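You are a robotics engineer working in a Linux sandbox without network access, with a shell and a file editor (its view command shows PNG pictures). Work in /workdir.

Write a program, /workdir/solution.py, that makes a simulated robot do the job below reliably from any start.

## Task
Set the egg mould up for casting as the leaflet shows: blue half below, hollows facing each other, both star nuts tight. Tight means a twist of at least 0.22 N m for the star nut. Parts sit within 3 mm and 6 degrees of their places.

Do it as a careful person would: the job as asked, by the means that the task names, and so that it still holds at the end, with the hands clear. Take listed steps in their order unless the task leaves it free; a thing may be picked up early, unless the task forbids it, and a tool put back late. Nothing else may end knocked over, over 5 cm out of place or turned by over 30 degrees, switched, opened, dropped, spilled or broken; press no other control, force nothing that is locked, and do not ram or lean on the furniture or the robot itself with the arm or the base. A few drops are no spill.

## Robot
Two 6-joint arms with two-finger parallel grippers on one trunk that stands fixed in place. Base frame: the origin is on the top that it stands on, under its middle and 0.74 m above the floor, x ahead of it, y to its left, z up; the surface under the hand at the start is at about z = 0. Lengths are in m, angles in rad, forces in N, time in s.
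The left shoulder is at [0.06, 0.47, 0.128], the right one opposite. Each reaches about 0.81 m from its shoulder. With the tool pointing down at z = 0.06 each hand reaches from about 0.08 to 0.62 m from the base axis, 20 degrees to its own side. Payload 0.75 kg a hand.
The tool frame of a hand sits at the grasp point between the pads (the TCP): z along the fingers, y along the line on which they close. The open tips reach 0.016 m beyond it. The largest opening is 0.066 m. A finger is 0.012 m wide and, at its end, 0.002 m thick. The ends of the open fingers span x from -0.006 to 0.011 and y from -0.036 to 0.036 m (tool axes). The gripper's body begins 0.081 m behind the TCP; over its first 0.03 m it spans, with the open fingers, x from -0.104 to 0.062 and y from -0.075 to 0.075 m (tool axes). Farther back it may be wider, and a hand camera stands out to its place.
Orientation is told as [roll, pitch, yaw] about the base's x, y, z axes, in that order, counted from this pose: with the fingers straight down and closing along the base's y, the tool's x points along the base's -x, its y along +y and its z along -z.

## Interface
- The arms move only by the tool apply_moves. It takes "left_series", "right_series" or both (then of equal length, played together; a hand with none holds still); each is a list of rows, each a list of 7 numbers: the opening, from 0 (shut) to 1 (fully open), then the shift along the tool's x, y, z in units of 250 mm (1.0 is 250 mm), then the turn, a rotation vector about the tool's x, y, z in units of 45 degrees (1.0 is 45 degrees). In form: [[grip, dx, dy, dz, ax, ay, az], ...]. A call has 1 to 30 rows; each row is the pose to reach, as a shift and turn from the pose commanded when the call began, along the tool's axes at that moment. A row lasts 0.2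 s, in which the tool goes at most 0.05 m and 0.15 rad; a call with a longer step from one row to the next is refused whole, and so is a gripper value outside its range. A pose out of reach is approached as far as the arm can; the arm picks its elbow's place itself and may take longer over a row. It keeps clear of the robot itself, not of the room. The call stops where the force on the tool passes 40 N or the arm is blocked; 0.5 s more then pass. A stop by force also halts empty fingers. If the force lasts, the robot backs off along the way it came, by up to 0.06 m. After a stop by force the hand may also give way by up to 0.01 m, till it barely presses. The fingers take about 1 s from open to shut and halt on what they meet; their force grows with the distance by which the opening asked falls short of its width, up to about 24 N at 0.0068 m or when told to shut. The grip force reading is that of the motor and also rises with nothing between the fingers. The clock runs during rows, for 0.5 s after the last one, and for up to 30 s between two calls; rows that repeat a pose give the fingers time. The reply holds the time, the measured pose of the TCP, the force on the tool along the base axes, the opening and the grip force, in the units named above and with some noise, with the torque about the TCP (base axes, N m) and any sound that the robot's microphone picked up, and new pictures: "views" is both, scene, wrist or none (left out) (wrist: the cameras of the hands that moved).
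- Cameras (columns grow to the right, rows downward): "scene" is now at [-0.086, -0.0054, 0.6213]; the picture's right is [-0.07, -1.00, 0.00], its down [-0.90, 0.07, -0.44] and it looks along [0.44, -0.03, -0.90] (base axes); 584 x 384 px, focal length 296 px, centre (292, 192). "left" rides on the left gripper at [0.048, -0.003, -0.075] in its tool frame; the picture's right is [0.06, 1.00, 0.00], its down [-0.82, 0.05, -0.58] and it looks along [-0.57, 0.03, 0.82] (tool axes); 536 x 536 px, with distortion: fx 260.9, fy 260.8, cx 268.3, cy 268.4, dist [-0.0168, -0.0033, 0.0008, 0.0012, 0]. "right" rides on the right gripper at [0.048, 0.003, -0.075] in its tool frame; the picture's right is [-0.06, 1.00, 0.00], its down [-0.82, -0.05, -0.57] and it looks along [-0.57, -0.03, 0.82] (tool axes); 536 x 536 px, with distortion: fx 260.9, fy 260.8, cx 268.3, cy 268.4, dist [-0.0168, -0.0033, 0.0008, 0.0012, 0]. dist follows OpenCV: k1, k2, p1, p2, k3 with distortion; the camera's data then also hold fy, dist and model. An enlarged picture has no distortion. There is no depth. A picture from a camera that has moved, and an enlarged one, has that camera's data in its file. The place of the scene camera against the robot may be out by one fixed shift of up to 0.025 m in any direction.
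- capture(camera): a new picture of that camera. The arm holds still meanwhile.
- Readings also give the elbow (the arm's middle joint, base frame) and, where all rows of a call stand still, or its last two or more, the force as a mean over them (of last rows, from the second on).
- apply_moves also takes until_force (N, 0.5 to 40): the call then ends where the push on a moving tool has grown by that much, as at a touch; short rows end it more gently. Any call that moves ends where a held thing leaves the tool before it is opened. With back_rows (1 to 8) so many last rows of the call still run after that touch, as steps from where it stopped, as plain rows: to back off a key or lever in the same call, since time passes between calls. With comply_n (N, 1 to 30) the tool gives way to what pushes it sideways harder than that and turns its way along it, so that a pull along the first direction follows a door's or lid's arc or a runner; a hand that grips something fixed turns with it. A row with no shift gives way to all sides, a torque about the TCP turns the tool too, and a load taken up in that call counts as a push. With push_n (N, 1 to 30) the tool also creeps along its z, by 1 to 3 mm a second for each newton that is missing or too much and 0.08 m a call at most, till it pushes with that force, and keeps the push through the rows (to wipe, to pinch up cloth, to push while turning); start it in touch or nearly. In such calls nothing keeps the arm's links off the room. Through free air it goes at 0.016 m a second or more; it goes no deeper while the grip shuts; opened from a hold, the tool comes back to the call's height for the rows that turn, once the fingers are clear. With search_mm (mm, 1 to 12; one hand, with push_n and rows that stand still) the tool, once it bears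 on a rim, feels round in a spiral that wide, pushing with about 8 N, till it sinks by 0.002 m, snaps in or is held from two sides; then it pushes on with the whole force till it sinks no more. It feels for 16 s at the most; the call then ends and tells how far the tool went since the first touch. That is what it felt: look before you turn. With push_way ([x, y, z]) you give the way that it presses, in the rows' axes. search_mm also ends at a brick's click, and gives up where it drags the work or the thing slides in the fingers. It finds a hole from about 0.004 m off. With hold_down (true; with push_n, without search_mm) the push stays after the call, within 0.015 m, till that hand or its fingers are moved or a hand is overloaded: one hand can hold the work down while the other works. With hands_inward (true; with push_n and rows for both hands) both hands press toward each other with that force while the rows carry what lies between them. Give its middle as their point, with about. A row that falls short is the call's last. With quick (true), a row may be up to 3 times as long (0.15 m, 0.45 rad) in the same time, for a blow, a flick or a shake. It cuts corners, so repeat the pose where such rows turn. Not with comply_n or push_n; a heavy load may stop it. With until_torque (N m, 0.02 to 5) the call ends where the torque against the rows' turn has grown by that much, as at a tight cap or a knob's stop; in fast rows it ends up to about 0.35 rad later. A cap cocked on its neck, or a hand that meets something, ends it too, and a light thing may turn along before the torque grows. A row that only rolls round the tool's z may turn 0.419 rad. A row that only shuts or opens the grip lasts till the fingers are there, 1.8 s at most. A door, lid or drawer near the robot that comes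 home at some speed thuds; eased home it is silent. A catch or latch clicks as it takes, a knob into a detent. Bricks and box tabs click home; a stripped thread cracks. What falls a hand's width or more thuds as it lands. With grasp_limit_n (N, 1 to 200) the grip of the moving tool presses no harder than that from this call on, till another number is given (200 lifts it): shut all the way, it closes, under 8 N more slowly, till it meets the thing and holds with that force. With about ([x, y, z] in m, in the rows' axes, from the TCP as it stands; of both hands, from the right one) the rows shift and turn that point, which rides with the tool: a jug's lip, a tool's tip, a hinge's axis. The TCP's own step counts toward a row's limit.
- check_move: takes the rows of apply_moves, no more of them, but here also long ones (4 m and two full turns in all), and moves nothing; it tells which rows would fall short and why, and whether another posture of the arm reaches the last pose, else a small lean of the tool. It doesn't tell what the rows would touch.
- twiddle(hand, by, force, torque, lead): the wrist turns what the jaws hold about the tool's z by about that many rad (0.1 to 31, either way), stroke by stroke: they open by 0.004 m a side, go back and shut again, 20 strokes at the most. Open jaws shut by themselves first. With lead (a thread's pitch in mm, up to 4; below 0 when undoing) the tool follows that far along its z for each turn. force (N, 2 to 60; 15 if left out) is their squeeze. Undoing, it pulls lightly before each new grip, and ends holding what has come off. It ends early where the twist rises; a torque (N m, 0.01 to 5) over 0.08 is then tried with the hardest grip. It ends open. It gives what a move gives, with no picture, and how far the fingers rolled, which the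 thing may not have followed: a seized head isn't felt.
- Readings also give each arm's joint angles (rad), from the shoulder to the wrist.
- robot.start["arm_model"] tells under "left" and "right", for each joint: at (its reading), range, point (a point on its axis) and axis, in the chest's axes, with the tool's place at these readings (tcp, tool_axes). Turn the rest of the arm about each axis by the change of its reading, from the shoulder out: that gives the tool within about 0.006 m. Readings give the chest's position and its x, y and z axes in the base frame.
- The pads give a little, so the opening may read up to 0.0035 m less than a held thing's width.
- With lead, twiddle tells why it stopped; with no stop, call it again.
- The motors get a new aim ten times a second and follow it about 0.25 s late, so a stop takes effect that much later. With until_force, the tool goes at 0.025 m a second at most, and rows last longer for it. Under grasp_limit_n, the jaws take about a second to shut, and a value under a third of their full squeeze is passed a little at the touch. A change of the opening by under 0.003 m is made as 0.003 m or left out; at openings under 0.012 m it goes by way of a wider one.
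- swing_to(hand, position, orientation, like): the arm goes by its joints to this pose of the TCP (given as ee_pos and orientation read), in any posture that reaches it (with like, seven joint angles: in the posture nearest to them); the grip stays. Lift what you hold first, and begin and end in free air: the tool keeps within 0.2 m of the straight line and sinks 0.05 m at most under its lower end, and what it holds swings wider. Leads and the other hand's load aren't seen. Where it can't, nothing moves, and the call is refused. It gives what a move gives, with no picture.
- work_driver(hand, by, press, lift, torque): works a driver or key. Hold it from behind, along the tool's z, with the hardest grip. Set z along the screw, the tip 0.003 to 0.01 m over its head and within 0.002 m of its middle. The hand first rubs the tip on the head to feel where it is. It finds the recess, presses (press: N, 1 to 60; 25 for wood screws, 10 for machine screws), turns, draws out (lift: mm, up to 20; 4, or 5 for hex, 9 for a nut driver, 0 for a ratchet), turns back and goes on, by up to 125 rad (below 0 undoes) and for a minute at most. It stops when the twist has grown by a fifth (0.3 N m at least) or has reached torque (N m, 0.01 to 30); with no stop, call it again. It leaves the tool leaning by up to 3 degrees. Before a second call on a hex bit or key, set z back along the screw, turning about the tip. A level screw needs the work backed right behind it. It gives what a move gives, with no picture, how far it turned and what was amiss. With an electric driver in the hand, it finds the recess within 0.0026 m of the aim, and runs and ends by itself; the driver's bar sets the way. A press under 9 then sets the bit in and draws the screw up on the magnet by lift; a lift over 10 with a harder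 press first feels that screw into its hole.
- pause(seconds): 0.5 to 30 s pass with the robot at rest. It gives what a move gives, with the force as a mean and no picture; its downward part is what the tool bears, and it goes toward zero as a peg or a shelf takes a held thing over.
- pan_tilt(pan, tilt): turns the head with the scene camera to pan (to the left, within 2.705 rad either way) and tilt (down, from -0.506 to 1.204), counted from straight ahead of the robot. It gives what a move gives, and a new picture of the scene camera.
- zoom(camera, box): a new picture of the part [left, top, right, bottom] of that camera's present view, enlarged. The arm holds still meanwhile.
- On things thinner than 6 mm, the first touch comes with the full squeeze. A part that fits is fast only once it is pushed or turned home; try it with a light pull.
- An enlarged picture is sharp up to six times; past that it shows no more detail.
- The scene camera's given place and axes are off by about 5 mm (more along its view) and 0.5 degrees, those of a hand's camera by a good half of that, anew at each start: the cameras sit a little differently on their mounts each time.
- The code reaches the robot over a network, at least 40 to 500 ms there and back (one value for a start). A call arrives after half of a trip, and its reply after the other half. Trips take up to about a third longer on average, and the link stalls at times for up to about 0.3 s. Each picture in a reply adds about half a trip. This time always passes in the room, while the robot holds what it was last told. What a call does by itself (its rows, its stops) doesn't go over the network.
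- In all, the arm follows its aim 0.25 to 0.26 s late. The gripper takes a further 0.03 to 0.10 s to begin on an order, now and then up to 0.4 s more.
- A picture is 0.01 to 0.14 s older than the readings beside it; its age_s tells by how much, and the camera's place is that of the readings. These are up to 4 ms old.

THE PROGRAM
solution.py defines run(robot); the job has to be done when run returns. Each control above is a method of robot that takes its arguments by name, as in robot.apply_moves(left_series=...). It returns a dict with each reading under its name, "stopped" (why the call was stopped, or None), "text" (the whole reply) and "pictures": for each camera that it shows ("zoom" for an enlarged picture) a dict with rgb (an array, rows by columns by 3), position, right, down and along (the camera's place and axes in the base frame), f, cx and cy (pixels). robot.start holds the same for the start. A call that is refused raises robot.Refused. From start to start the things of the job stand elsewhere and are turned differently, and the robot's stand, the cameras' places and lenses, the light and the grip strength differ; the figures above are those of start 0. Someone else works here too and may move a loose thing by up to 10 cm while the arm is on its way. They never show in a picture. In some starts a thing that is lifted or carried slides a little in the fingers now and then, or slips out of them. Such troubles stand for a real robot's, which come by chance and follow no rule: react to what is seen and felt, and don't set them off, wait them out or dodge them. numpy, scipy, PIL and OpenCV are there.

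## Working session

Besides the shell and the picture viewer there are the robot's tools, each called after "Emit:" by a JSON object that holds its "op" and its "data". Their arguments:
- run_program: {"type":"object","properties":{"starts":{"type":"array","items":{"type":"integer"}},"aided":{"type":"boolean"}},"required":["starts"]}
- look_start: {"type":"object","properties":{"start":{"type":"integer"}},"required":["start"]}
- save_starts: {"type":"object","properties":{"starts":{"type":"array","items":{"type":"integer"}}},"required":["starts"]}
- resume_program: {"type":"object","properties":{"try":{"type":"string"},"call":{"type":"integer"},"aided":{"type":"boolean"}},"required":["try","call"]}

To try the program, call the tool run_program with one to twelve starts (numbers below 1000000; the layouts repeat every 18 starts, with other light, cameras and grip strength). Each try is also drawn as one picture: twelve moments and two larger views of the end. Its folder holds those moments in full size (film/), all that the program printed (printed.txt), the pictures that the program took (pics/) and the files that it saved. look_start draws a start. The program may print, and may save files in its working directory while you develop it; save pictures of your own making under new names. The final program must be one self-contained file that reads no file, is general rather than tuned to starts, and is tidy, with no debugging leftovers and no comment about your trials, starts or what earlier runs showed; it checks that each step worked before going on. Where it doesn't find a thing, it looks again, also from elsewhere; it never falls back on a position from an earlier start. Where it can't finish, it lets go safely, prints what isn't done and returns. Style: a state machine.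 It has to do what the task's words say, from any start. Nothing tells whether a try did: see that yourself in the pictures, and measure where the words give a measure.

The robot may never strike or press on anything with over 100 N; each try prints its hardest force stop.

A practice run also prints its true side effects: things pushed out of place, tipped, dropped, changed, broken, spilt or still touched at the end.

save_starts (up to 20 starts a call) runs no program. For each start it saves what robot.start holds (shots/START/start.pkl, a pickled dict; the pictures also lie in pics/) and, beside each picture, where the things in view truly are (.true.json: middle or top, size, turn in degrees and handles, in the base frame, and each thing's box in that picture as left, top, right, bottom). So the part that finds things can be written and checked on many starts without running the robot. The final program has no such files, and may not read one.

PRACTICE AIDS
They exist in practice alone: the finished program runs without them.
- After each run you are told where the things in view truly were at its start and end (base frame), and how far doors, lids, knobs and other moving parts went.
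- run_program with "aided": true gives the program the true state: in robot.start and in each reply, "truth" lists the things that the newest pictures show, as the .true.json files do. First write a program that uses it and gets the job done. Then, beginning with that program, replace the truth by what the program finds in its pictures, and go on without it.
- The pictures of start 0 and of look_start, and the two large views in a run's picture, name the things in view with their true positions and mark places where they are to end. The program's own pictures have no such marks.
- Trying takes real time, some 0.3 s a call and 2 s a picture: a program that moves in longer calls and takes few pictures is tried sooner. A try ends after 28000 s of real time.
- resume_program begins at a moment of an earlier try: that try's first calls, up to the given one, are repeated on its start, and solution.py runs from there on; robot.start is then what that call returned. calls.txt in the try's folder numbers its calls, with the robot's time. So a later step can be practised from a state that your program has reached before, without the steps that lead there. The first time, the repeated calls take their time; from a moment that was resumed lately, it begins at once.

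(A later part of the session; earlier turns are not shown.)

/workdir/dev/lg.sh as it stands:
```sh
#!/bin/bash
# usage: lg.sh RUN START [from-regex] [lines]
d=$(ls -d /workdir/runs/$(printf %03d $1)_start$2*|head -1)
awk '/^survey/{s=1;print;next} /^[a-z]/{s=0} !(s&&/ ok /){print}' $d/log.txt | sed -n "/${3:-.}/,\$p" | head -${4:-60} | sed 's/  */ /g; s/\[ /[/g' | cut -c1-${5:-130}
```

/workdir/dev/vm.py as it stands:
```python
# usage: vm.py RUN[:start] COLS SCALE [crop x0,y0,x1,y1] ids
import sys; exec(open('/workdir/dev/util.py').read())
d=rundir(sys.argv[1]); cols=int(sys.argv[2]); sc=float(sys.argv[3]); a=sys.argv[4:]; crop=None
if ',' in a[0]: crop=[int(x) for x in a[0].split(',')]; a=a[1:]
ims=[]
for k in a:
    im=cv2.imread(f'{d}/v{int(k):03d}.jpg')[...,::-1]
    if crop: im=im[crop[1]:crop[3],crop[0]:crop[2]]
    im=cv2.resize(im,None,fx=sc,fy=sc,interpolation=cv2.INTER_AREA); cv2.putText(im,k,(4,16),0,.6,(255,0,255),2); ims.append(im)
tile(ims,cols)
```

Emit:
{"op": "run_program", "data": {"starts": [108,109,111,120]}}

```text
start 108: the program ran to its end; ended at 2664 s after 1178 calls; force stops 0; side effects: none; picture: runs/018_start108/film.png
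truly, at the start (base frame, m): lower mould half middle [0.22, 0.339, 0.011], turned -154.0 degrees; upper mould half middle [0.284, 0.201, 0.011], turned 14.0 degrees; clamp plate middle [0.43, -0.019, 0.005], turned -91.0 degrees; guide pin middle [0.281, -0.234, 0.03], turned -90.0 degrees; mould jacket middle [0.489, 0.295, 0.011], turned 0.0 degrees; spacer middle [0.171, -0.001, 0.005], turned -167.0 degrees; core pin middle [0.203, -0.063, 0.007], turned 72.0 degrees; pouring spout middle [0.183, -0.176, 0.025], turned -179.0 degrees; guide pin middle [0.335, -0.234, 0.03], turned -90.0 degrees; mould jacket middle [0.446, -0.356, 0.011], turned 90.0 degrees; spacer middle [0.091, -0.03, 0.005], turned 174.0 degrees; core pin middle [0.173, -0.281, 0.007], turned -112.0 degrees; pouring spout middle [0.371, -0.455, 0.025], turned 31.0 degrees; star nut middle [0.187, 0.117, 0.009], turned 19.0 degrees; star nut middle [0.091, -0.156, 0.009], turned -68.0 degrees; mould base middle [0.323, -0.012, 0.049], turned -90.0 degrees
truly, at the end (base frame, m): upper mould half middle [0.321, -0.013, 0.053], turned 90.0 degrees; clamp plate middle [0.32, -0.013, 0.069], turned 90.0 degrees; mould jacket middle [0.32, -0.013, 0.052], turned -90.0 degrees; spacer middle [0.32, 0.105, 0.078], turned 58.0 degrees; core pin middle [0.32, 0.039, 0.067], turned 24.0 degrees; pouring spout middle [0.183, -0.176, 0.025], turned -179.0 degrees; mould jacket middle [0.32, -0.012, 0.031], turned 90.0 degrees; spacer middle [0.321, -0.129, 0.078], turned -36.0 degrees; core pin middle [0.248, -0.064, 0.023], turned 81.0 degrees; pouring spout middle [0.371, -0.455, 0.025], turned 31.0 degrees; star nut middle [0.32, 0.106, 0.091], turned 92.0 degrees; star nut middle [0.32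, -0.13, 0.091], turned 174.0 degrees; short clock hand middle [0.273, 0.602, 0.005], turned -90.0 degrees; pin block middle [0.308, -0.303, 0.012], turned -90.0 degrees; long clock hand middle [0.371, 0.623, 0.005], turned -90.0 degrees; folded green t-shirt middle [0.203, -0.695, 0.031], turned -89.0 degrees
#65 approach: the blue half is not where it was
#91 carry_over: the left arm was stopped: stopped in row 5 (left hand): the held thing left the tool; the commanded pose is now the measured one
#209 back_off: the pink half does not go in
#239 back_off: the pink half does not go in
#376 align: the base is not in sight
#392 align: the base is not in sight
#408 align: the base is not in sight
#423 carry_over: the right arm was stopped: stopped in row 18 (right hand): the held thing left the tool; the commanded pose is now the measured one
#439 approach: the clamp plate is not where it was
#474 descend: a move is out of the right arm's reach
#500 align: the base is not in sight
#516 align: the base is not in sight
#532 align: the base is not in sight
#548 align: the base is not in sight
#857 the core pin is not in its place
#861 approach: the core pin is not where it was
#876 approach: the core pin is not where it was
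#952 approach: the core pin is not where it was
#988 approach: the core pin is not where it was
#1031 approach: the core pin is not where it was
#1075 approach: the core pin is not where it was
#1120 approach: the core pin is not where it was
#1177 search: no core pin is to be found
#1178 Not done: a core pin is not in its place.
#1178 Not done: a spout is not in its place.
#1178 Not done: a spout is not in its place.

start 109: the program ran to its end; ended at 1529 s after 733 calls; force stops 0; side effects: none; picture: runs/018_start109/film.png
truly, at the start (base frame, m): lower mould half middle [0.109, 0.198, 0.011], turned -75.0 degrees; upper mould half middle [0.248, 0.302, 0.011], turned 80.0 degrees; clamp plate middle [0.42, -0.011, 0.005], turned -91.0 degrees; guide pin middle [0.292, -0.21, 0.03], turned -92.0 degrees; mould jacket middle [0.41, 0.342, 0.011], turned 117.0 degrees; spacer middle [0.194, -0.076, 0.005], turned -59.0 degrees; core pin middle [0.125, -0.076, 0.007], turned 168.0 degrees; pouring spout middle [0.191, -0.02, 0.025], turned 31.0 degrees; guide pin middle [0.346, -0.212, 0.03], turned -92.0 degrees; mould jacket middle [0.456, -0.267, 0.011], turned 71.0 degrees; spacer middle [0.465, 0.169, 0.005], turned -104.0 degrees; core pin middle [0.336, -0.42, 0.007], turned 55.0 degrees; pouring spout middle [0.181, -0.244, 0.025], turned -81.0 degrees; star nut middle [0.07, -0.085, 0.009], turned -56.0 degrees; star nut middle [0.174, -0.357, 0.009], turned 134.0 degrees; long clock hand middle [0.371, 0.623, 0.005], turned -90.0 degrees
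truly, at the end (base frame, m): clamp plate middle [0.315, -0.009, 0.069], turned -88.0 degrees; mould jacket middle [0.315, -0.01, 0.052], turned 93.0 degrees; spacer middle [0.32, -0.126, 0.078], turned 2.0 degrees; core pin middle [0.313, 0.043, 0.067], turned 101.0 degrees; pouring spout middle [0.314, 0.014, 0.083], turned 3.0 degrees; mould jacket middle [0.314, -0.008, 0.031], turned 92.0 degrees; spacer middle [0.309, 0.109, 0.078], turned -97.0 degrees; core pin middle [0.317, -0.062, 0.067], turned 61.0 degrees; pouring spout middle [0.316, -0.033, 0.083], turned 176.0 degrees; star nut middle [0.309, 0.109, 0.091], turned -80.0 degrees; star nut middle [0.32, -0.126, 0.091], turned -22.0 degrees; short clock hand middle [0.273, 0.602, 0.005], turned -90.0 degrees; long clock hand middle [0.371, 0.623, 0.005], turned -90.0 degrees; folded green t-shirt middle [0.203, -0.695, 0.031], turned -89.0 degrees; pin block middle [0.317, -0.279, 0.012], turned -92.0 degrees; folded green t-shirt middle [0.213, -0.691, 0.01], turned -91.0 degrees
#130 back_off: the blue half does not go in
#232 carry_over: the left arm was stopped: stopped in row 5 (left hand): the held thing left the tool; the commanded pose is now the measured one
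#298 align: the base is not in sight
#301 survey: the right arm was stopped: stopped in row 4 (right hand): the held thing left the tool; the commanded pose is now the measured one
#733 The mould is set up.

start 111: the program ran to its end; ended at 1382 s after 785 calls; force stops 0; side effects: none; picture: runs/018_start111/film.png
truly, at the start (base frame, m): lower mould half middle [0.304, 0.245, 0.011], turned -68.0 degrees; upper mould half middle [0.113, 0.194, 0.011], turned -3.0 degrees; clamp plate middle [0.432, 0.014, 0.005], turned -85.0 degrees; guide pin middle [0.281, -0.234, 0.03], turned -90.0 degrees; mould jacket middle [0.519, 0.351, 0.011], turned -126.0 degrees; spacer middle [0.084, -0.211, 0.005], turned 105.0 degrees; core pin middle [0.258, -0.442, 0.007], turned -134.0 degrees; pouring spout middle [0.24, -0.33, 0.025], turned -13.0 degrees; guide pin middle [0.335, -0.234, 0.03], turned -90.0 degrees; mould jacket middle [0.562, -0.286, 0.011], turned -179.0 degrees; spacer middle [0.194, -0.201, 0.005], turned -168.0 degrees; core pin middle [0.042, -0.278, 0.007], turned -57.0 degrees; pouring spout middle [0.503, -0.415, 0.025], turned -39.0 degrees; star nut middle [0.343, 0.418, 0.009], turned 138.0 degrees; star nut middle [0.138, -0.155, 0.009], turned -99.0 degrees; pin block middle [0.308, -0.302, 0.012], turned -90.0 degrees
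truly, at the end (base frame, m): lower mould half middle [0.324, -0.013, 0.031], turned -90.0 degrees; upper mould half middle [0.324, -0.014, 0.053], turned -90.0 degrees; clamp plate middle [0.137, 0.007, 0.005], turned -60.0 degrees; guide pin middle [0.324, 0.061, 0.034], turned 153.0 degrees; mould jacket middle [0.325, -0.014, 0.052], turned -90.0 degrees; spacer middle [0.084, -0.211, 0.005], turned 105.0 degrees; core pin middle [0.25, -0.399, 0.007], turned 79.0 degrees; pouring spout middle [0.24, -0.33, 0.025], turned -13.0 degrees; guide pin middle [0.324, -0.087, 0.034], turned -63.0 degrees; mould jacket middle [0.324, -0.012, 0.031], turned -90.0 degrees; spacer middle [0.194, -0.201, 0.005], turned -168.0 degrees; core pin middle [0.042, -0.278, 0.007], turned -57.0 degrees; pouring spout middle [0.503, -0.415, 0.025], turned -39.0 degrees; star nut middle [0.343, 0.418, 0.009], turned 138.0 degrees; star nut middle [0.138, -0.155, 0.009], turned -99.0 degrees; short clock hand middle [0.273, 0.602, 0.005], turned -90.0 degrees
#77 grasp: the left arm was stopped: stopped in row 5 (left hand): the held thing left the tool; the commanded pose is now the measured one
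#227 align: the base is not in sight
#243 align: the base is not in sight
#259 align: the base is not in sight
#275 align: the base is not in sight
#312 align: the base is not in sight
#328 align: the base is not in sight
#344 align: the base is not in sight
#360 align: the base is not in sight
#396 align: the base is not in sight
#412 align: the base is not in sight
#428 align: the base is not in sight
#444 align: the base is not in sight
#447 survey: the right arm was stopped: stopped in row 16 (right hand): the held thing left the tool; the commanded pose is now the measured one
#475 align: the base is not in sight
#478 survey: the right arm was stopped: stopped in row 7 (right hand): the held thing left the tool; the commanded pose is now the measured one
#493 approach: the clamp plate is not where it was
#508 approach: the clamp plate is not where it was
#523 approach: the clamp plate is not where it was
#564 align: the base is not in sight
#580 align: the base is not in sight
#596 align: the base is not in sight
#612 align: the base is not in sight
#634 withdraw: the clamp plate is not where it was
#660 align: the base is not in sight
#676 align: the base is not in sight
#692 align: the base is not in sight
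#708 align: the base is not in sight
#746 align: the base is not in sight
#762 align: the base is not in sight
#785 Not done: a clamp plate is not in its place.
#785 Not done: a spacer is not in its place.
#785 Not done: a spacer is not in its place.
#785 Not done: a star nut is not in its place.
#785 Not done: a star nut is not in its place.
#785 Not done: a core pin is not in its place.
#785 Not done: a core pin is not in its place.
#785 Not done: a spout is not in its place.
#785 Not done: a spout is not in its place.

start 120: the program ran to its end; ended at 2935 s after 1517 calls; force stops 1, the hardest at 43 N; side effects: none; picture: runs/018_start120/film.png
truly, at the start (base frame, m): lower mould half middle [0.091, 0.14, 0.011], turned -96.0 degrees; upper mould half middle [0.307, 0.224, 0.011], turned -101.0 degrees; clamp plate middle [0.444, -0.19, 0.005], turned -88.0 degrees; guide pin middle [0.287, -0.337, 0.03], turned -91.0 degrees; mould jacket middle [0.462, 0.258, 0.011], turned -173.0 degrees; spacer middle [0.114, -0.083, 0.005], turned 41.0 degrees; core pin middle [0.071, -0.344, 0.007], turned -99.0 degrees; pouring spout middle [0.188, -0.22, 0.025], turned 175.0 degrees; guide pin middle [0.341, -0.338, 0.03], turned -91.0 degrees; mould jacket middle [0.499, -0.487, 0.011], turned -126.0 degrees; spacer middle [0.172, -0.031, 0.005], turned -53.0 degrees; core pin middle [0.211, -0.317, 0.007], turned -39.0 degrees; pouring spout middle [0.478, -0.257, 0.025], turned 87.0 degrees; star nut middle [0.56, 0.135, 0.009], turned 31.0 degrees; star nut middle [0.191, 0.046, 0.009], turned 88.0 degrees; mould base middle [0.323, -0.112, 0.049], turned -90.0 degrees
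truly, at the end (base frame, m): upper mould half middle [0.319, -0.11, 0.053], turned 90.0 degrees; clamp plate middle [0.319, -0.11, 0.069], turned -90.0 degrees; mould jacket middle [0.318, -0.11, 0.052], turned -90.0 degrees; spacer middle [0.318, -0.228, 0.078], turned 90.0 degrees; core pin middle [0.319, -0.057, 0.067], turned 50.0 degrees; pouring spout middle [0.319, -0.133, 0.083], turned 147.0 degrees; mould jacket middle [0.319, -0.111, 0.031], turned -90.0 degrees; spacer middle [0.319, 0.007, 0.078], turned -7.0 degrees; core pin middle [0.318, -0.163, 0.067], turned 41.0 degrees; pouring spout middle [0.319, -0.087, 0.083], turned 31.0 degrees; star nut middle [0.317, -0.228, 0.091], turned 49.0 degrees; star nut middle [0.319, 0.008, 0.091], turned -162.0 degrees; short clock hand middle [0.273, 0.502, 0.005], turned -90.0 degrees; pin block middle [0.313, -0.406, 0.012], turned -91.0 degrees; hen hour tile middle [0.263, 0.593, 0.007], turned -83.0 degrees; long clock hand middle [0.371, 0.523, 0.005], turned -90.0 degrees
#166 push_home: the right arm was stopped: stopped in row 9 (right hand): the force on the tool passed its limit at 43 N (the readings are from after the stop); the commanded pose is now the measured one
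#224 grasp: the left arm was stopped: stopped in row 7 (left hand): the held thing left the tool; the commanded pose is now the measured one
#302 the clamp plate is not in its place
#682 approach: the spout is not where it was
#764 the spout is not to be seen in its place
#807 the spout is not to be seen in its place
#852 the spout is not to be seen in its place
#901 the spout is not to be seen in its place
#950 the spout is not to be seen in its place
#993 the spout is not to be seen in its place
#1032 the spout is not to be seen in its place
#1075 the spout is not to be seen in its place
#1117 the spout is not to be seen in its place
#1168 the spout is not to be seen in its place
#1209 the spout is not to be seen in its place
#1260 the spout is not to be seen in its place
#1273 approach: the spout is not where it was
#1311 align: the base is not in sight
#1324 the spout is not to be seen in its place
#1404 the spout is not to be seen in its place
#1447 the spout is not to be seen in its place
#1517 The mould is set up.
```

```bash
cd /workdir; tail -n1 runs/018_*/log.txt; dev/lg.sh 18 108 "^approach #35" 75 140; dev/lg.sh 18 111 "^carry_over #22" 14 140
```

```text
==> runs/018_start108/log.txt <==
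end 1178 2664.2 real 2509

==> runs/018_start109/log.txt <==
end 733 1528.2 real 1560

==> runs/018_start111/log.txt <==
end 785 1381.8 real 1200

==> runs/018_start120/log.txt <==
end 1517 2934.5 real 3154
approach #35 t76 right guide pin seat lean 19 [330.8 -229.9 30.0]
 anchor True 5 [-8.7 0.8 -3.1][-0.1 -1.0 0.5]
 v10 base ok s0.81 n145 u1.0 [0.6 0.1 0.2][-0.2 0.4 0.1]
 v10 clamp plate ok s0.93 n25 u1.7 [1.2 -0.6 0.2][-0.0 -0.0 -0.2]
 v10 pin block ok s0.90 n77 u0.8 [0.5 -0.1 -0.2][0.1 -0.1 0.1]
 v10 jacket ok s0.79 n34 u1.0 [0.3 0.9 -0.2][0.1 0.0 0.1]
 v10 guide pin ok s0.84 n40 u0.7 [-0.5 -0.2 -0.5][0.0 0.1 0.0]
descend #38 t85
 line [6.1 0.0 -18.2][-0.1 0.2 -0.8] left [0.2 0.8 0.5][0.3 0.1 -0.3]
 v11 base ok s0.80 n144 u0.9 [0.4 0.2 -0.6][-0.1 -0.0 -0.1]
 v11 pin block ok s0.89 n75 u0.8 [-0.0 -0.5 0.3][0.0 0.0 -0.1]
 v11 jacket ok s0.73 n31 u0.5 [0.2 -0.3 -0.2][0.1 -0.0 -0.0]
 v11 guide pin ok s0.89 n42 u0.8 [0.3 -0.1 -0.3][0.0 -0.2 0.0]
 line [0.4 0.5 -23.7][0.2 -0.1 -0.4] left [-1.2 -0.1 -0.3][0.0 0.1 -0.0]
 v12 base ok s0.81 n146 u1.1 [0.8 -0.4 -0.3][-0.2 -0.1 -0.1]
 v12 clamp plate ok s0.91 n21 u0.4 [0.1 0.1 0.2][0.0 -0.0 0.0]
 v12 pin block ok s0.84 n66 u0.8 [0.1 -0.3 0.2][-0.1 0.1 -0.0]
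 v12 guide pin ok s0.90 n41 u1.0 [-0.1 0.0 -0.6][0.1 -0.1 0.0]
grasp #42 t91
 fingers 0 -> 8.5 moved [0.2 -0.1 0.0][-0.1 0.1 0.0]
 line [0.0 0.0 45.0][0.0 0.0 0.0] left [0.4 0.3 0.5][0.0 -0.2 -0.1]
 v13 held guide pin ok s0.92 n39 u2.2 [0.3 0.1 3.5][-0.2 -0.8 0.0]
 v13 base ok s0.76 n90 u1.3 [-0.9 0.7 0.7][0.1 0.1 0.0]
 v13 clamp plate ok s0.99 n29 u0.4 [-0.2 -0.2 -0.1][0.1 -0.0 -0.1]
 v13 pin block ok s0.92 n78 u0.5 [-0.1 -0.1 -0.3][0.0 -0.0 0.0]
 v13 jacket ok s0.80 n42 u1.3 [-0.4 0.2 -0.9][0.2 0.1 0.0]
carry_over #45 t96
align #47 t100
 v14 held guide pin ok s0.76 n40 u1.6 [-0.9 -0.0 2.2][-0.0 -0.4 0.0]
 anchor True 3 [3.0 -0.1 -0.5][0.1 1.1 0.8]
 v14 base ok s0.94 n70 u1.4 [0.3 0.2 -0.3][0.4 0.4 0.5]
 v14 clamp plate ok s0.95 n126 u1.0 [-0.5 -0.8 0.4][0.0 -0.1 0.1]
 v14 pink half ok s0.97 n58 u0.9 [0.9 -0.2 0.3][-0.0 0.1 -0.2]
 line [0.1 -2.5 -9.7][0.8 1.5 0.6] left [-1.3 -0.5 -2.5][-0.1 -0.1 0.3]
 line [-1.3 -0.5 -2.5][-0.1 -0.1 0.3] left [-0.4 -0.6 -0.7][-0.2 -0.0 -0.2]
 v15 held guide pin ok s0.76 n39 u1.9 [-1.1 -0.1 2.4][0.1 -0.3 -0.0]
 v15 base ok s0.90 n66 u1.1 [0.3 -0.1 0.5][0.0 0.1 -0.2]
 v15 clamp plate ok s0.96 n117 u0.9 [0.0 -0.1 0.4][0.0 -0.2 -0.0]
 v15 pink half ok s0.96 n56 u0.9 [0.5 -0.1 0.2][-0.0 0.1 -0.1]
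 line [0.3 -0.9 -5.0][-0.2 0.1 -0.4] left [-0.4 -0.7 -0.1][-0.1 0.1 0.1]
 v16 held guide pin ok s0.86 n40 u1.9 [-1.0 -0.0 2.5][-0.0 -0.3 -0.0]
 v16 base ok s0.92 n61 u0.5 [0.2 -0.2 -0.0][0.0 -0.1 0.0]
 v16 clamp plate ok s0.96 n106 u0.7 [-0.1 0.0 0.3][-0.0 -0.2 0.0]
 v16 pink half ok s0.97 n50 u0.4 [0.2 -0.1 -0.1][-0.0 0.0 -0.0]
 line [-0.3 -0.9 -1.0][-0.2 0.0 0.1] left [-0.3 -0.2 -0.8][-0.1 0.1 0.1]
 v17 held guide pin ok s0.88 n41 u1.7 [-0.8 -0.1 2.1][0.1 -0.2 -0.0]
 v17 base ok s0.95 n60 u0.4 [-0.2 -0.1 -0.1][0.1 0.0 -0.0]
 v17 clamp plate ok s0.97 n103 u0.6 [-0.2 0.1 0.2][0.0 -0.1 0.0]
 v17 pink half ok s0.98 n48 u0.3 [0.1 -0.0 0.0][-0.1 0.0 -0.0]
insert #55 t110
 line [-0.5 -0.4 -12.7][-0.1 0.2 0.1] left [0.3 0.5 -0.0][0.1 -0.1 0.0] press
 height 4.0
push_home #56 t113
 line [0.3 0.5 -11.0][0.1 -0.1 0.0] left [-0.5 -1.4 -7.6][-0.8 0.2 0.2] press
 height 0.6
release #57 t114
 fingers 24 -> 24.5 moved [-0.2 0.1 0.1][0.0 0.1 -0.1]
withdraw #59 t117
 line [0.0 0.0 35.0][0.0 0.0 0.0] left [-0.2 1.3 0.2][-0.2 0.2 0.1]
 v18 base ok s0.86 n99 u1.0 [0.0 0.8 -0.1][0.2 0.0 0.1]
 v18 clamp plate ok s0.95 n127 u0.9 [-0.4 0.2 0.4][0.1 -0.0 0.1]
 v18 pink half ok s0.96 n88 u0.6 [-0.2 0.1 0.3][0.0 0.0 0.0]
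 v18 guide pin ok s0.80 n47 u1.5 [0.4 0.7 -0.1][-0.2 -0.4 -0.0]
approach #61 t120 left blue half seat lean 10 [217.3 342.3 11.0]
 anchor False 2 [0.0 0.0 0.0][0.0 0.0 0.0]
 EXC Trouble('the blue half is not where it was')
 PRINT approach: the blue half is not where it was
recover #65 t130
 line [0.0 0.0 55.0][0.0 0.0 0.0] left [0.5 1.2 1.0][0.0 0.3 -0.0]
survey #66 t133
 LOCATE blue half True 0.93 of 4 at [146.9 315.0 11.0] tilt 0
inspect #74 t137
 v21 guide pin ok s0.77 n47 u0.5 [0.3 0.1 0.0][0.2 0.0 0.0]
 v21 guide pin ok s0.72 n45 u0.5 [-0.2 -0.2 -0.3][0.0 -0.0 0.0]
approach #77 t145 left blue half seat lean 10 [146.9 315.2 11.0]
carry_over #224 t426
align #226 t431
 v61 held clamp plate ok s0.84 n156 u0.6 [0.0 0.1 0.3][0.2 -0.1 0.1]
 anchor False 7 [0.0 0.0 0.0][0.0 0.0 0.0]
 EXC Trouble('the base is not in sight')
 PRINT align: the base is not in sight
recover #227 t431
 fingers 0 -> 48.9 moved [0.1 -0.3 0.5][-0.1 -0.0 -0.0]
 line [0.0 0.0 55.0][0.0 0.0 0.0] left [0.2 -0.0 -1.2][0.1 -0.1 -0.1]
survey #229 t436
inspect #237 t443
 v64 jacket ok s0.80 n216 u2.2 [-0.0 -1.1 1.1][0.2 -0.5 -0.3]
reroute #240 t450
carry_over #240 t450
```

```bash
cd /workdir && grep -n -B2 "anchor False" runs/018_start108/log.txt | grep -A2 "held clamp\|held jack" | head -30; grep -B2 "anchor False" runs/018_start109/log.txt runs/018_start120/log.txt| grep -A2 "held"|cut -c1-150; python3 dev/vm.py 18:111 2 0.55 61 62; ls runs/018_start111/v06*
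```

```text
667-    v98 held clamp plate ok s0.87 n153 u0.6 [ 0.0  0.1 -0.2][-0.0  0.1  0.1]
668:    anchor False 7 [0.0 0.0 0.0][0.0 0.0 0.0]
--
--
691-    v102 held clamp plate ok s0.88 n153 u0.5 [-0.1 -0.1  0.2][-0.0 -0.1 -0.1]
692:    anchor False 7 [0.0 0.0 0.0][0.0 0.0 0.0]
--
--
715-    v106 held clamp plate ok s0.87 n152 u0.3 [-0.0 -0.1  0.1][ 0.0 -0.1 -0.0]
716:    anchor False 7 [0.0 0.0 0.0][0.0 0.0 0.0]
--
--
866-    v128 held clamp plate ok s0.88 n144 u0.7 [ 0.4  0.0 -0.6][-0.0  0.0 -0.0]
867:    anchor False 7 [0.0 0.0 0.0][0.0 0.0 0.0]
--
--
890-    v132 held clamp plate ok s0.87 n143 u0.6 [ 0.2  0.0 -0.4][-0.0  0.0 -0.0]
891:    anchor False 7 [0.0 0.0 0.0][0.0 0.0 0.0]
--
--
914-    v136 held clamp plate ok s0.86 n143 u0.5 [ 0.2  0.0 -0.3][-0.0  0.0 -0.0]
915:    anchor False 7 [0.0 0.0 0.0][0.0 0.0 0.0]
--
--
938-    v140 held clamp plate ok s0.84 n143 u0.4 [ 0.1  0.0 -0.3][-0.0 -0.0 -0.0]
939:    anchor False 7 [0.0 0.0 0.0][0.0 0.0 0.0]
--
--
962-    v144 held clamp plate ok s0.86 n142 u0.5 [ 0.1 -0.0 -0.3][ 0.0 -0.0 -0.0]
963:    anchor False 1 [0.0 0.0 0.0][0.0 0.0 0.0]
runs/018_start109/log.txt-    v174 held core pin ok s0.80 n65 u1.9 [ 0.1  1.2 -1.3][0.1 0.7 2.1]
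runs/018_start109/log.txt:    anchor False 7 [0.0 0.0 0.0][0.0 0.0 0.0]
runs/018_start109/log.txt:    anchor False 1 [0.0 0.0 0.0][0.0 0.0 0.0]
--
runs/018_start109/log.txt-    v190 held spout ok s0.84 n102 u0.2 [ 0.3  0.1 -0.3][-0.1  0.3  0.0]
runs/018_start109/log.txt:    anchor False 2 [0.0 0.0 0.0][0.0 0.0 0.0]
runs/018_start109/log.txt:    anchor False 1 [0.0 0.0 0.0][0.0 0.0 0.0]
--
runs/018_start120/log.txt-    v41 held jacket ok s0.70 n204 u0.3 [-0.3  0.2  0.2][-0.2 -0.0  0.0]
runs/018_start120/log.txt:    anchor False 1 [0.0 0.0 0.0][0.0 0.0 0.0]
--
--
runs/018_start120/log.txt-    v107 held star nut ok s0.82 n67 u1.3 [ 0.2 -0.1 -0.3][-0.0  3.0 -0.4]
runs/018_start120/log.txt:    anchor False 7 [0.0 0.0 0.0][0.0 0.0 0.0]
--
--
runs/018_start120/log.txt-    v117 held star nut ok s0.89 n73 u0.3 [ 0.1 -0.0 -0.2][ 0.1 -0.0  0.0]
runs/018_start120/log.txt:    anchor False 2 [0.0 0.0 0.0][0.0 0.0 0.0]
--
--
runs/018_start120/log.txt-    v358 held spout ok s0.93 n95 u0.3 [ 0.1 -0.0 -0.3][ 0.0 -0.0 -0.0]
runs/018_start120/log.txt:    anchor False 12 [0.0 0.0 0.0][0.0 0.0 0.0]
--
--
runs/018_start120/log.txt-    v399 held spout ok s0.92 n105 u0.6 [-0.3  0.1  0.4][-0.1  0.1 -0.1]
runs/018_start120/log.txt:    anchor False 6 [0.0 0.0 0.0][0.0 0.0 0.0]
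runs/018_start111/v060.jpg
runs/018_start111/v061.jpg
runs/018_start111/v062.jpg
runs/018_start111/v063.jpg
runs/018_start111/v064.jpg
runs/018_start111/v065.jpg
runs/018_start111/v066.jpg
runs/018_start111/v067.jpg
runs/018_start111/v068.jpg
runs/018_start111/v069.jpg
```

View /workdir/tmp/a.png

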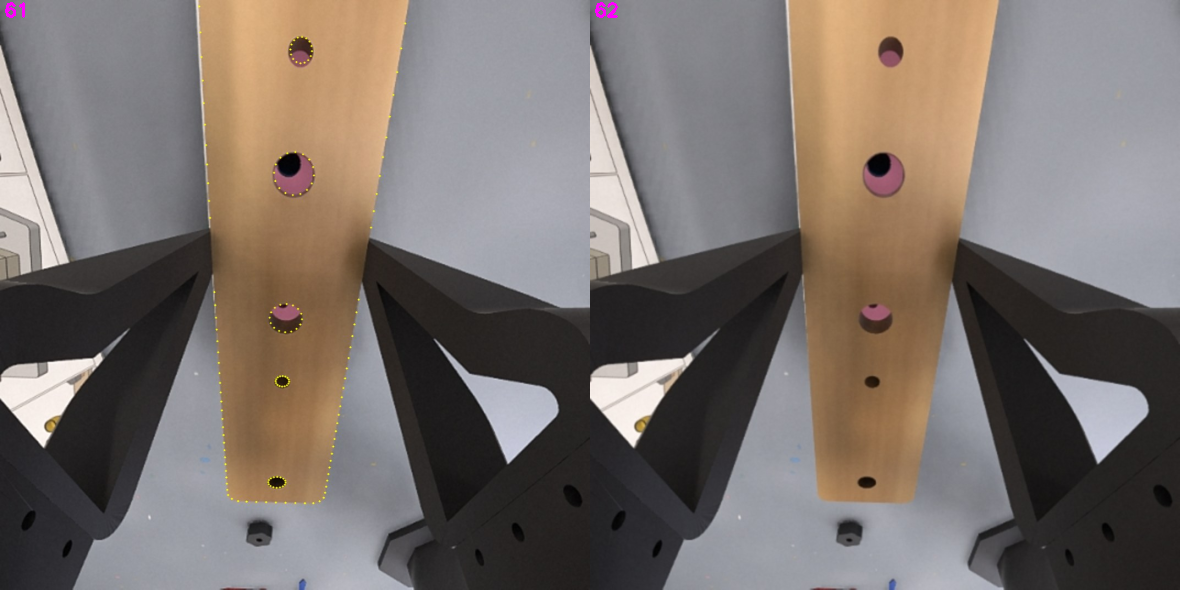

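```bash
cd /workdir && dev/lg.sh 18 109 "^grasp #\(7\|8\|9\)[0-9] " 100 130 | grep -v "clamp plate\|jacket\|spout\|spacer\|core pin\|star nut\|pin block"
```

```text
grasp #75 t130
 fingers 0 -> 41.9 moved [0.0 -0.4 0.1][-0.1 0.1 -0.4]
 line [0.0 0.0 45.0][0.0 0.0 0.0] left [-0.4 0.1 2.1][-0.0 0.1 0.0]
 v21 held blue half ok s0.93 n133 u0.4 [-0.1 0.1 -0.4][-0.4 0.1 0.1]
 v21 pink half ok s0.93 n52 u0.7 [0.0 -0.5 -0.0][-0.0 -0.0 -0.2]
carry_over #78 t135
align #80 t142
 v22 held blue half NO s0.85 n131 u6.9 [-0.6 0.0 5.7][-0.0 0.3 -0.2]
 anchor True 5 [-2.0 -1.0 -2.4][0.9 0.0 0.9]
 v22 base ok s0.87 n63 u1.0 [0.5 0.4 -0.9][0.1 -0.2 -0.1]
 line [3.5 -1.4 -9.5][-0.7 0.3 -1.0] left [-0.3 -0.2 0.5][-0.1 -0.1 0.1]
 v23 held blue half NO s0.85 n131 u6.9 [-0.6 0.0 5.8][-0.0 0.3 -0.2]
 v23 base ok s0.85 n83 u1.6 [-0.0 0.2 -0.3][-0.0 0.4 0.0]
 line [0.2 0.1 -4.4][-0.2 0.2 0.1] left [-0.2 0.7 0.3][0.0 0.0 0.2]
 line [-0.2 0.7 0.3][0.0 0.0 0.2] left [-0.7 0.3 2.0][0.0 0.1 -0.2]
 line [-0.7 0.3 2.0][0.0 0.1 -0.2] left [-0.4 -0.1 0.7][-0.1 0.0 0.1]
 v24 held blue half NO s0.86 n131 u6.9 [-0.6 0.0 5.8][-0.0 0.3 -0.2]
 v24 base ok s0.84 n86 u1.0 [0.2 -0.2 -0.4][-0.0 -0.2 0.1]
insert #87 t149
 line [-0.4 0.0 -12.5][-0.1 -0.1 0.1] left [0.3 -0.3 1.6][-0.1 0.1 -0.1] press
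 height 30.6
push_home #88 t151
 line [0.3 -0.3 -18.6][-0.1 0.1 -0.1] left [0.2 -0.2 0.8][-0.0 0.2 0.1] press
 height 11.0
 line [0.2 -0.2 -18.0][-0.0 0.2 0.1] left [-0.8 0.2 -14.2][0.8 0.2 0.5] press
 height 8.4
back_off #90 t155
 line [-0.8 0.2 44.8][0.8 0.2 0.5] left [0.2 0.2 1.9][-0.1 -0.1 -0.1]
align #91 t157
 v25 held blue half NO s0.85 n131 u6.6 [-0.7 0.0 5.6][-0.1 -0.0 -0.2]
 v25 base ok s0.84 n84 u0.8 [-0.2 -0.2 -0.2][0.1 -0.1 -0.1]
 line [-0.0 0.1 -0.1][-0.1 -0.2 -0.2] left [-1.4 0.8 -0.4][0.2 0.2 -0.0]
 line [-1.4 0.8 -0.4][0.2 0.2 -0.0] left [0.2 0.6 1.1][0.1 0.1 -0.1]
 v26 held blue half NO s0.85 n131 u6.6 [-0.7 0.0 5.6][-0.0 -0.0 -0.2]
 v26 base ok s0.85 n85 u1.7 [0.1 0.1 -0.1][-0.0 0.4 -0.0]
 line [0.7 0.7 -4.0][0.1 0.4 -0.2] left [0.4 1.2 0.6][-0.0 0.1 0.0]
 line [0.4 1.2 0.6][-0.0 0.1 0.0] left [0.1 0.2 0.6][-0.2 -0.0 0.0]
 v27 held blue half NO s0.85 n131 u6.6 [-0.7 0.0 5.6][-0.1 -0.0 -0.2]
 v27 base ok s0.84 n87 u1.1 [0.0 -0.2 -0.0][0.0 -0.2 0.1]
insert #98 t165
 line [-0.2 0.1 -12.2][-0.2 -0.2 0.2] left [-0.7 -0.2 -0.3][-0.2 -0.1 -0.0] press
 height 32.6
push_home #99 t167
 line [-0.7 -0.2 -19.6][-0.2 -0.1 -0.0] left [-0.3 0.8 0.3][-0.2 0.0 -0.1] press
 height 12.7
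 line [-0.3 0.8 -19.4][-0.2 0.0 -0.1] left [-1.1 1.2 -14.4][0.6 0.2 0.3] press
 height 8.4
back_off #101 t171
 line [-1.1 1.2 44.6][0.6 0.2 0.3] left [-0.2 0.4 1.6][-0.0 -0.1 0.3]
align #102 t173
 v28 held blue half NO s0.86 n131 u6.5 [-0.7 0.0 5.5][-0.1 0.0 -0.2]
 v28 base ok s0.85 n87 u0.7 [-0.1 -0.2 -0.2][0.0 -0.1 -0.1]
 line [-0.4 0.2 -0.6][-0.0 -0.1 0.2] left [-1.0 0.0 -0.2][0.1 0.1 0.1]
 line [-1.0 0.0 -0.2][0.1 0.1 0.1] left [0.9 -1.1 1.6][-0.3 -0.2 0.0]
 line [0.9 -1.1 1.6][-0.3 -0.2 0.0] left [-0.8 1.6 -2.1][0.4 0.2 0.1]
 line [-0.8 1.6 -2.1][0.4 0.2 0.1] left [0.7 -0.8 1.5][-0.2 -0.2 0.1]
 v29 held blue half NO s0.85 n130 u6.4 [-0.7 0.0 5.5][0.0 0.0 -0.2]
 v29 base ok s0.84 n83 u0.7 [0.3 -0.2 -0.2][-0.0 -0.2 0.0]
 line [0.9 -0.9 -3.6][-0.3 -0.3 0.1] left [0.2 -0.2 0.6][-0.1 -0.0 -0.2]
 v30 held blue half NO s0.86 n131 u6.5 [-0.8 0.0 5.6][-0.1 0.0 -0.2]
 v30 base ok s0.84 n88 u0.6 [0.2 -0.0 -0.0][0.0 -0.1 0.1]
insert #110 t182
 line [0.3 -0.1 -12.3][-0.1 -0.1 -0.1] left [0.3 -0.1 -0.2][0.1 -0.1 -0.1] press
 height 32.4
push_home #111 t184
 line [0.3 -0.1 -19.5][0.1 -0.1 -0.1] left [0.2 -0.3 -1.1][0.0 -0.0 0.0] press
 height 13.8
 line [0.2 -0.3 -20.8][0.0 -0.0 0.0] left [-0.6 -0.1 -14.4][0.7 0.2 0.5] press
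 height 8.5
back_off #113 t188
 line [-0.6 -0.1 44.6][0.7 0.2 0.5] left [-0.6 0.6 -0.2][0.0 0.0 -0.3]
align #114 t190
 v31 held blue half NO s0.85 n131 u6.3 [-0.7 0.0 5.4][-0.1 -0.0 -0.1]
 v31 base ok s0.85 n85 u0.9 [-0.2 0.1 -0.2][0.1 -0.1 -0.1]
 line [-0.9 0.7 -2.4][0.1 -0.0 -0.4] left [1.2 -0.2 0.4][-0.3 -0.2 0.0]
 line [1.2 -0.2 0.4][-0.3 -0.2 0.0] left [1.5 -0.8 1.6][-0.2 -0.1 0.2]
 line [1.5 -0.8 1.6][-0.2 -0.1 0.2] left [-0.2 -0.8 0.9][-0.0 -0.1 -0.1]
 line [-0.2 -0.8 0.9][-0.0 -0.1 -0.1] left [-1.1 -0.1 -1.1][0.1 0.2 -0.2]
 v32 held blue half NO s0.85 n131 u6.4 [-0.8 0.0 5.5][-0.1 -0.1 -0.1]
 v32 base ok s0.83 n86 u0.4 [-0.3 0.1 0.0][-0.0 0.0 -0.0]
```

```bash
cd /workdir && grep -h "held.* NO" runs/018_*/log.txt | awk '{print $3,$4}' | sort | uniq -c;  grep -h "held pink.* NO" runs/018_start108/log.txt | head -3; grep -h "JUMP" -A1 runs/018_*/log.txt | grep -v "^--" | paste - - | tr -s ' ' | cut -c1-130; grep -h LOCATE runs/018_start10*/log.txt runs/018_start111/log.txt | tr -s ' '| grep -v "False" | cut -c1-100
```

```text
     13 blue half
      2 clamp plate
 JUMP from s0.63	 v65 held pink half ok s0.79 n137 u0.5 [ 0.2 -0.0 -0.8][-0.1 -2.3 -0.1]
 JUMP from s0.46	 v75 held pink half ok s0.83 n128 u0.8 [1.0 0.0 4.6][-0.1 0.3 -0.0]
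 JUMP from s0.69	 v223 held core pin ok s0.82 n49 u2.7 [-5.5 0.5 15.2][-0.4 1.1 0.2]
 JUMP from s0.27	 v229 core pin ok s0.51 n47 u3.0 [6.8 4.5 9.2][-1.3 -2.2 -0.0]
 JUMP from s0.61	 v238 core pin ok s0.72 n91 u1.2 [-0.4 -1.8 -0.8][0.1 0.0 3.6]
 JUMP from s0.31	 v37 held blue half ok s0.88 n132 u1.9 [-1.5 0.0 10.9][-0.0 0.0 -0.2]
 JUMP from s0.73	 v147 star nut ok s0.80 n82 u0.8 [ 0.1 -0.8 0.7][-2.3 -1.8 0.3]
 JUMP from s0.67	 v155 star nut ok s0.75 n82 u3.1 [0.9 0.9 0.5][ 2.9 2.8 12.0]
 JUMP from s0.60	 v165 core pin ok s0.73 n80 u1.0 [ 0.0 1.4 -0.5][ 0.4 0.4 -1.7]
 JUMP from s0.61	 v45 held jacket ok s0.70 n186 u1.4 [2.6 0.0 4.6][0.2 0.1 0.3]
 JUMP from s0.32	 v83 held clamp plate ok s0.88 n144 u1.1 [ 1.6 -0.0 5.8][ 0.2 -0.1 -0.1]
 JUMP from s0.35	 v113 held clamp plate ok s0.88 n145 u1.3 [ 0.8 -0.1 5.9][ 0.3 -0.0 0.2]
 JUMP from s0.80	 v170 held clamp plate ok s0.89 n146 u1.2 [ 1.1 -0.0 4.7][0.3 0.0 0.2]
 JUMP from s0.20	 v50 held jacket ok s0.71 n201 u3.2 [ 4.1 0.1 -2.4][-0.4 15.0 -0.1]
 JUMP from s0.66	 v53 held jacket ok s0.74 n202 u2.6 [-1.8 -0.4 0.8][ 1.1 0.1 -0.3]
 JUMP from s0.78	 v60 jacket ok s0.86 n149 u0.7 [-1.5 0.4 0.9][0.0 2.3 0.4]
 JUMP from s0.67	 v78 clamp plate ok s0.76 n157 u0.9 [ 0.3 -0.9 3.4][-1.3 -0.5 0.2]
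 JUMP from s0.68	 v112 star nut ok s0.84 n84 u3.0 [-0.2 0.9 -7.2][0.5 0.1 9.6]
 JUMP from s0.79	 v156 star nut ok s0.86 n82 u2.9 [-0.6 -0.4 1.7][ 1.4 -2.1 11.3]
 JUMP from s0.76	 v251 core pin ok s0.90 n35 u1.4 [ 0.3 -0.2 -4.2][ 0.3 3.7 -0.0]
 JUMP from s0.69	 v264 core pin ok s0.82 n35 u1.2 [-0.6 -0.6 -3.3][-0.4 3.6 0.0]
 JUMP from s0.82	 v276 core pin ok s0.90 n51 u1.7 [ 3.1 -1.4 -5.6][0.1 1.7 0.0]
 JUMP from s0.83	 v351 core pin ok s0.94 n48 u1.6 [ 2.3 -0.3 -5.4][ 0.5 1.9 -0.0]
 JUMP from s0.82	 v410 core pin ok s0.91 n49 u1.7 [ 3.6 -1.6 -5.2][-0.1 1.0 0.0]
 LOCATE blue half True 0.93 of 4 at [146.9 315.0 11.0] tilt 0
 LOCATE blue half True 0.92 of 5 at [148.0 294.7 11.0] tilt 0
 LOCATE clamp plate True 0.42 of 6 at [318.4 -8.0 63.0] tilt 1
 LOCATE clamp plate True 0.44 of 7 at [380.1 -78.2 35.5] tilt 15
 LOCATE core pin True 0.70 of 48 at [181.1 -90.4 7.0] tilt 90
 LOCATE core pin True 0.53 of 49 at [249.0 -61.0 12.8] tilt 51
 LOCATE core pin True 0.38 of 103 at [248.3 -60.7 12.8] tilt 50
 LOCATE core pin True 0.42 of 20 at [319.0 37.4 87.1] tilt 79
 LOCATE core pin True 0.49 of 65 at [431.1 15.4 7.0] tilt 90
 LOCATE core pin True 0.48 of 43 at [429.8 -10.6 7.0] tilt 91
 LOCATE core pin True 0.45 of 31 at [254.1 -43.7 7.0] tilt 90
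 LOCATE jacket True 0.75 of 5 at [419.0 340.0 10.5] tilt 0
 LOCATE clamp plate True 0.91 of 6 at [473.6 -67.9 5.0] tilt 0
 LOCATE blue half True 0.92 of 5 at [306.4 240.8 11.0] tilt 0
 LOCATE clamp plate True 0.93 of 6 at [ 309.9 -460.6 5.0] tilt 0
 LOCATE core pin True 0.59 of 40 at [ 249.5 -400.0 7.0] tilt 91
 LOCATE clamp plate True 0.51 of 7 at [ 389.1 -208.4 5.0] tilt 0
 LOCATE clamp plate True 0.40 of 6 at [ 372.0 -205.4 33.5] tilt 18
 LOCATE clamp plate True 0.37 of 6 at [ 389.1 -208.5 5.0] tilt 0
 LOCATE clamp plate True 0.50 of 7 at [ 392.3 -205.7 18.5] tilt 13
 LOCATE clamp plate True 0.92 of 5 at [ 95.8 -82.5 5.0] tilt 0
```

```bash
cd /workdir && grep -n "^approach.*core" runs/018_start108/log.txt | head -4; dev/lg.sh 18 108 "^approach #8[23][0-9].*core" 95 130 | grep -v "clamp plate\|jacket\|spout\|spacer\|star nut\|pin block\| base "
```

```text
1543:approach #820 t1850 right core pin seat lean 41 [ 171.6 -275.7    7.0]
1632:approach #857 t1939 right core pin seat lean 33 [322.5 -56.4  75.9]
1658:approach #873 t1978 right core pin seat lean 16 [249.0 -61.0  12.8]
1680:approach #888 t2010 right core pin relay lean 0 [180.6 -90.3   7.0]
approach #820 t1850 right core pin seat lean 41 [171.6 -275.7 7.0]
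 anchor True 3 [6.7 6.2 8.4][-1.5 0.5 0.1]
 v220 core pin ok s0.59 n71 u0.9 [-1.0 -0.7 -0.4][0.1 -0.1 -1.4]
descend #824 t1866
 line [-4.9 -7.8 -27.0][0.2 0.7 -1.0] left [0.7 0.2 -1.3][-0.2 -0.1 0.0]
 v221 core pin ok s0.54 n77 u0.9 [0.1 -0.5 -0.3][0.0 -0.0 -0.2]
 line [0.7 -0.7 -25.0][-0.1 -0.1 -0.3] left [-0.9 -0.3 -0.8][-0.1 0.2 0.3]
 v222 core pin ok s0.57 n79 u0.6 [0.1 -0.3 -0.3][0.0 0.1 -0.1]
 line [-0.8 -0.9 -0.6][-0.0 0.2 0.1] left [0.3 -0.7 -0.2][0.1 -0.2 -0.1]
grasp #829 t1874
 fingers 0 -> 12.3 moved [1.0 -0.6 -0.2][-0.0 -0.1 -0.3]
 line [0.0 0.0 45.0][0.0 0.0 0.0] left [0.2 0.3 1.4][-0.1 -0.0 0.1]
 JUMP from s0.69
 v223 held core pin ok s0.82 n49 u2.7 [-5.5 0.5 15.2][-0.4 1.1 0.2]
carry_over #832 t1878
align #834 t1886
 v224 held core pin ok s0.80 n48 u2.8 [2.2 -0.5 -7.2][-0.1 -2.9 -0.1]
 anchor True 9 [-2.0 -5.4 -5.7][0.9 1.4 -0.0]
 line [1.3 -4.0 -15.4][0.8 3.8 1.6] left [-1.9 -1.0 -0.2][-0.3 -0.2 0.2]
 line [-1.9 -1.0 -0.2][-0.3 -0.2 0.2] left [-0.9 0.3 0.6][-0.2 -0.2 0.1]
 v225 held core pin ok s0.83 n48 u1.9 [1.6 -0.1 -5.0][-0.0 -0.7 -0.0]
 v225 pink half ok s0.96 n24 u0.4 [-0.0 0.1 -0.0][-0.0 -0.0 0.0]
 line [0.7 -0.1 -4.9][0.2 0.5 0.3] left [0.9 -1.0 0.2][0.3 -0.2 0.0]
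 line [0.9 -1.0 0.2][0.3 -0.2 0.0] left [0.3 -0.7 -1.3][-0.1 -0.1 0.1]
 line [0.3 -0.7 -1.3][-0.1 -0.1 0.1] left [0.8 1.1 1.4][0.2 -0.1 -0.1]
 line [0.8 1.1 1.4][0.2 -0.1 -0.1] left [0.7 1.1 1.2][0.3 -0.1 -0.2]
 v226 held core pin ok s0.83 n48 u1.4 [1.0 -0.0 -3.2][-0.1 -0.5 0.0]
 v226 pink half ok s0.99 n24 u2.5 [-0.5 0.7 -1.0][0.0 -0.1 -0.1]
 line [1.5 1.4 -0.1][0.2 0.4 -0.4] left [0.1 0.4 -0.4][-0.1 -0.0 0.0]
 v227 held core pin ok s0.84 n48 u1.3 [0.8 0.0 -2.6][-0.1 -0.2 0.0]
 v227 pink half ok s0.99 n24 u1.6 [0.1 -0.6 0.5][-0.1 0.0 0.1]
 line [1.7 -0.0 -0.6][-0.1 0.4 -0.1] left [0.5 0.2 0.2][0.1 0.0 -0.0]
 v228 held core pin ok s0.80 n49 u1.1 [0.7 0.0 -2.0][0.0 -0.1 -0.0]
 v228 pink half ok s0.97 n24 u1.3 [0.1 -0.5 0.4][-0.1 0.0 0.1]
 line [1.0 0.2 0.3][0.0 0.1 0.0] left [0.6 -0.5 -0.8][-0.1 0.1 0.0]
insert #848 t1908
 line [0.6 -0.5 -12.8][-0.1 0.1 0.0] left [-1.4 -1.6 -5.5][-0.3 0.8 -0.1] press
 height 27.6
 PUSH {'push_n': 10, 'search_mm': 4} {'_contact_force': [2.4, 2.2, 7.9], '_moment': [0.01, -0.14, 0.02], '_opening': 0.0126, 'the 
 height 23.3
push_home #850 t1927
 line [1.4 1.6 -14.8][-0.6 1.4 0.7] left [-0.4 1.3 -12.1][0.5 0.5 -0.5] press
 height 20.4
 PUSH {'push_n': 12} {'_contact_force': [4.6, 0.9, 12.7], '_moment': [-0.05, -0.14, -0.06], '_opening': 0.0126}
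 line [-0.8 1.7 -25.6][0.5 0.4 -0.2] left [11.5 -1.8 -4.7][1.2 -0.8 -0.8] press
 height -2.5
release #853 t1934
 fingers 28 -> 27.5 moved [-6.0 1.9 -1.2][-0.1 0.7 0.6]
withdraw #855 t1937
 line [0.0 0.0 35.0][0.0 0.0 0.0] left [6.8 -1.1 7.3][1.3 -1.0 -0.6]
 v229 pink half ok s0.96 n30 u1.4 [0.1 -0.4 0.6][-0.1 0.0 0.1]
 JUMP from s0.27
 v229 core pin ok s0.51 n47 u3.0 [6.8 4.5 9.2][-1.3 -2.2 -0.0]
 PRINT the core pin is not in its place
approach #857 t1939 right core pin seat lean 33 [322.5 -56.4 75.9]
 anchor True 10 [-1.9 0.3 -5.2][0.3 -0.8 0.9]
```

```bash
cd /workdir && python3 dev/vm.py 18:108 3 0.9 300,330,780,780 220 222 223 224 228 229
```

```text
(no output)
```

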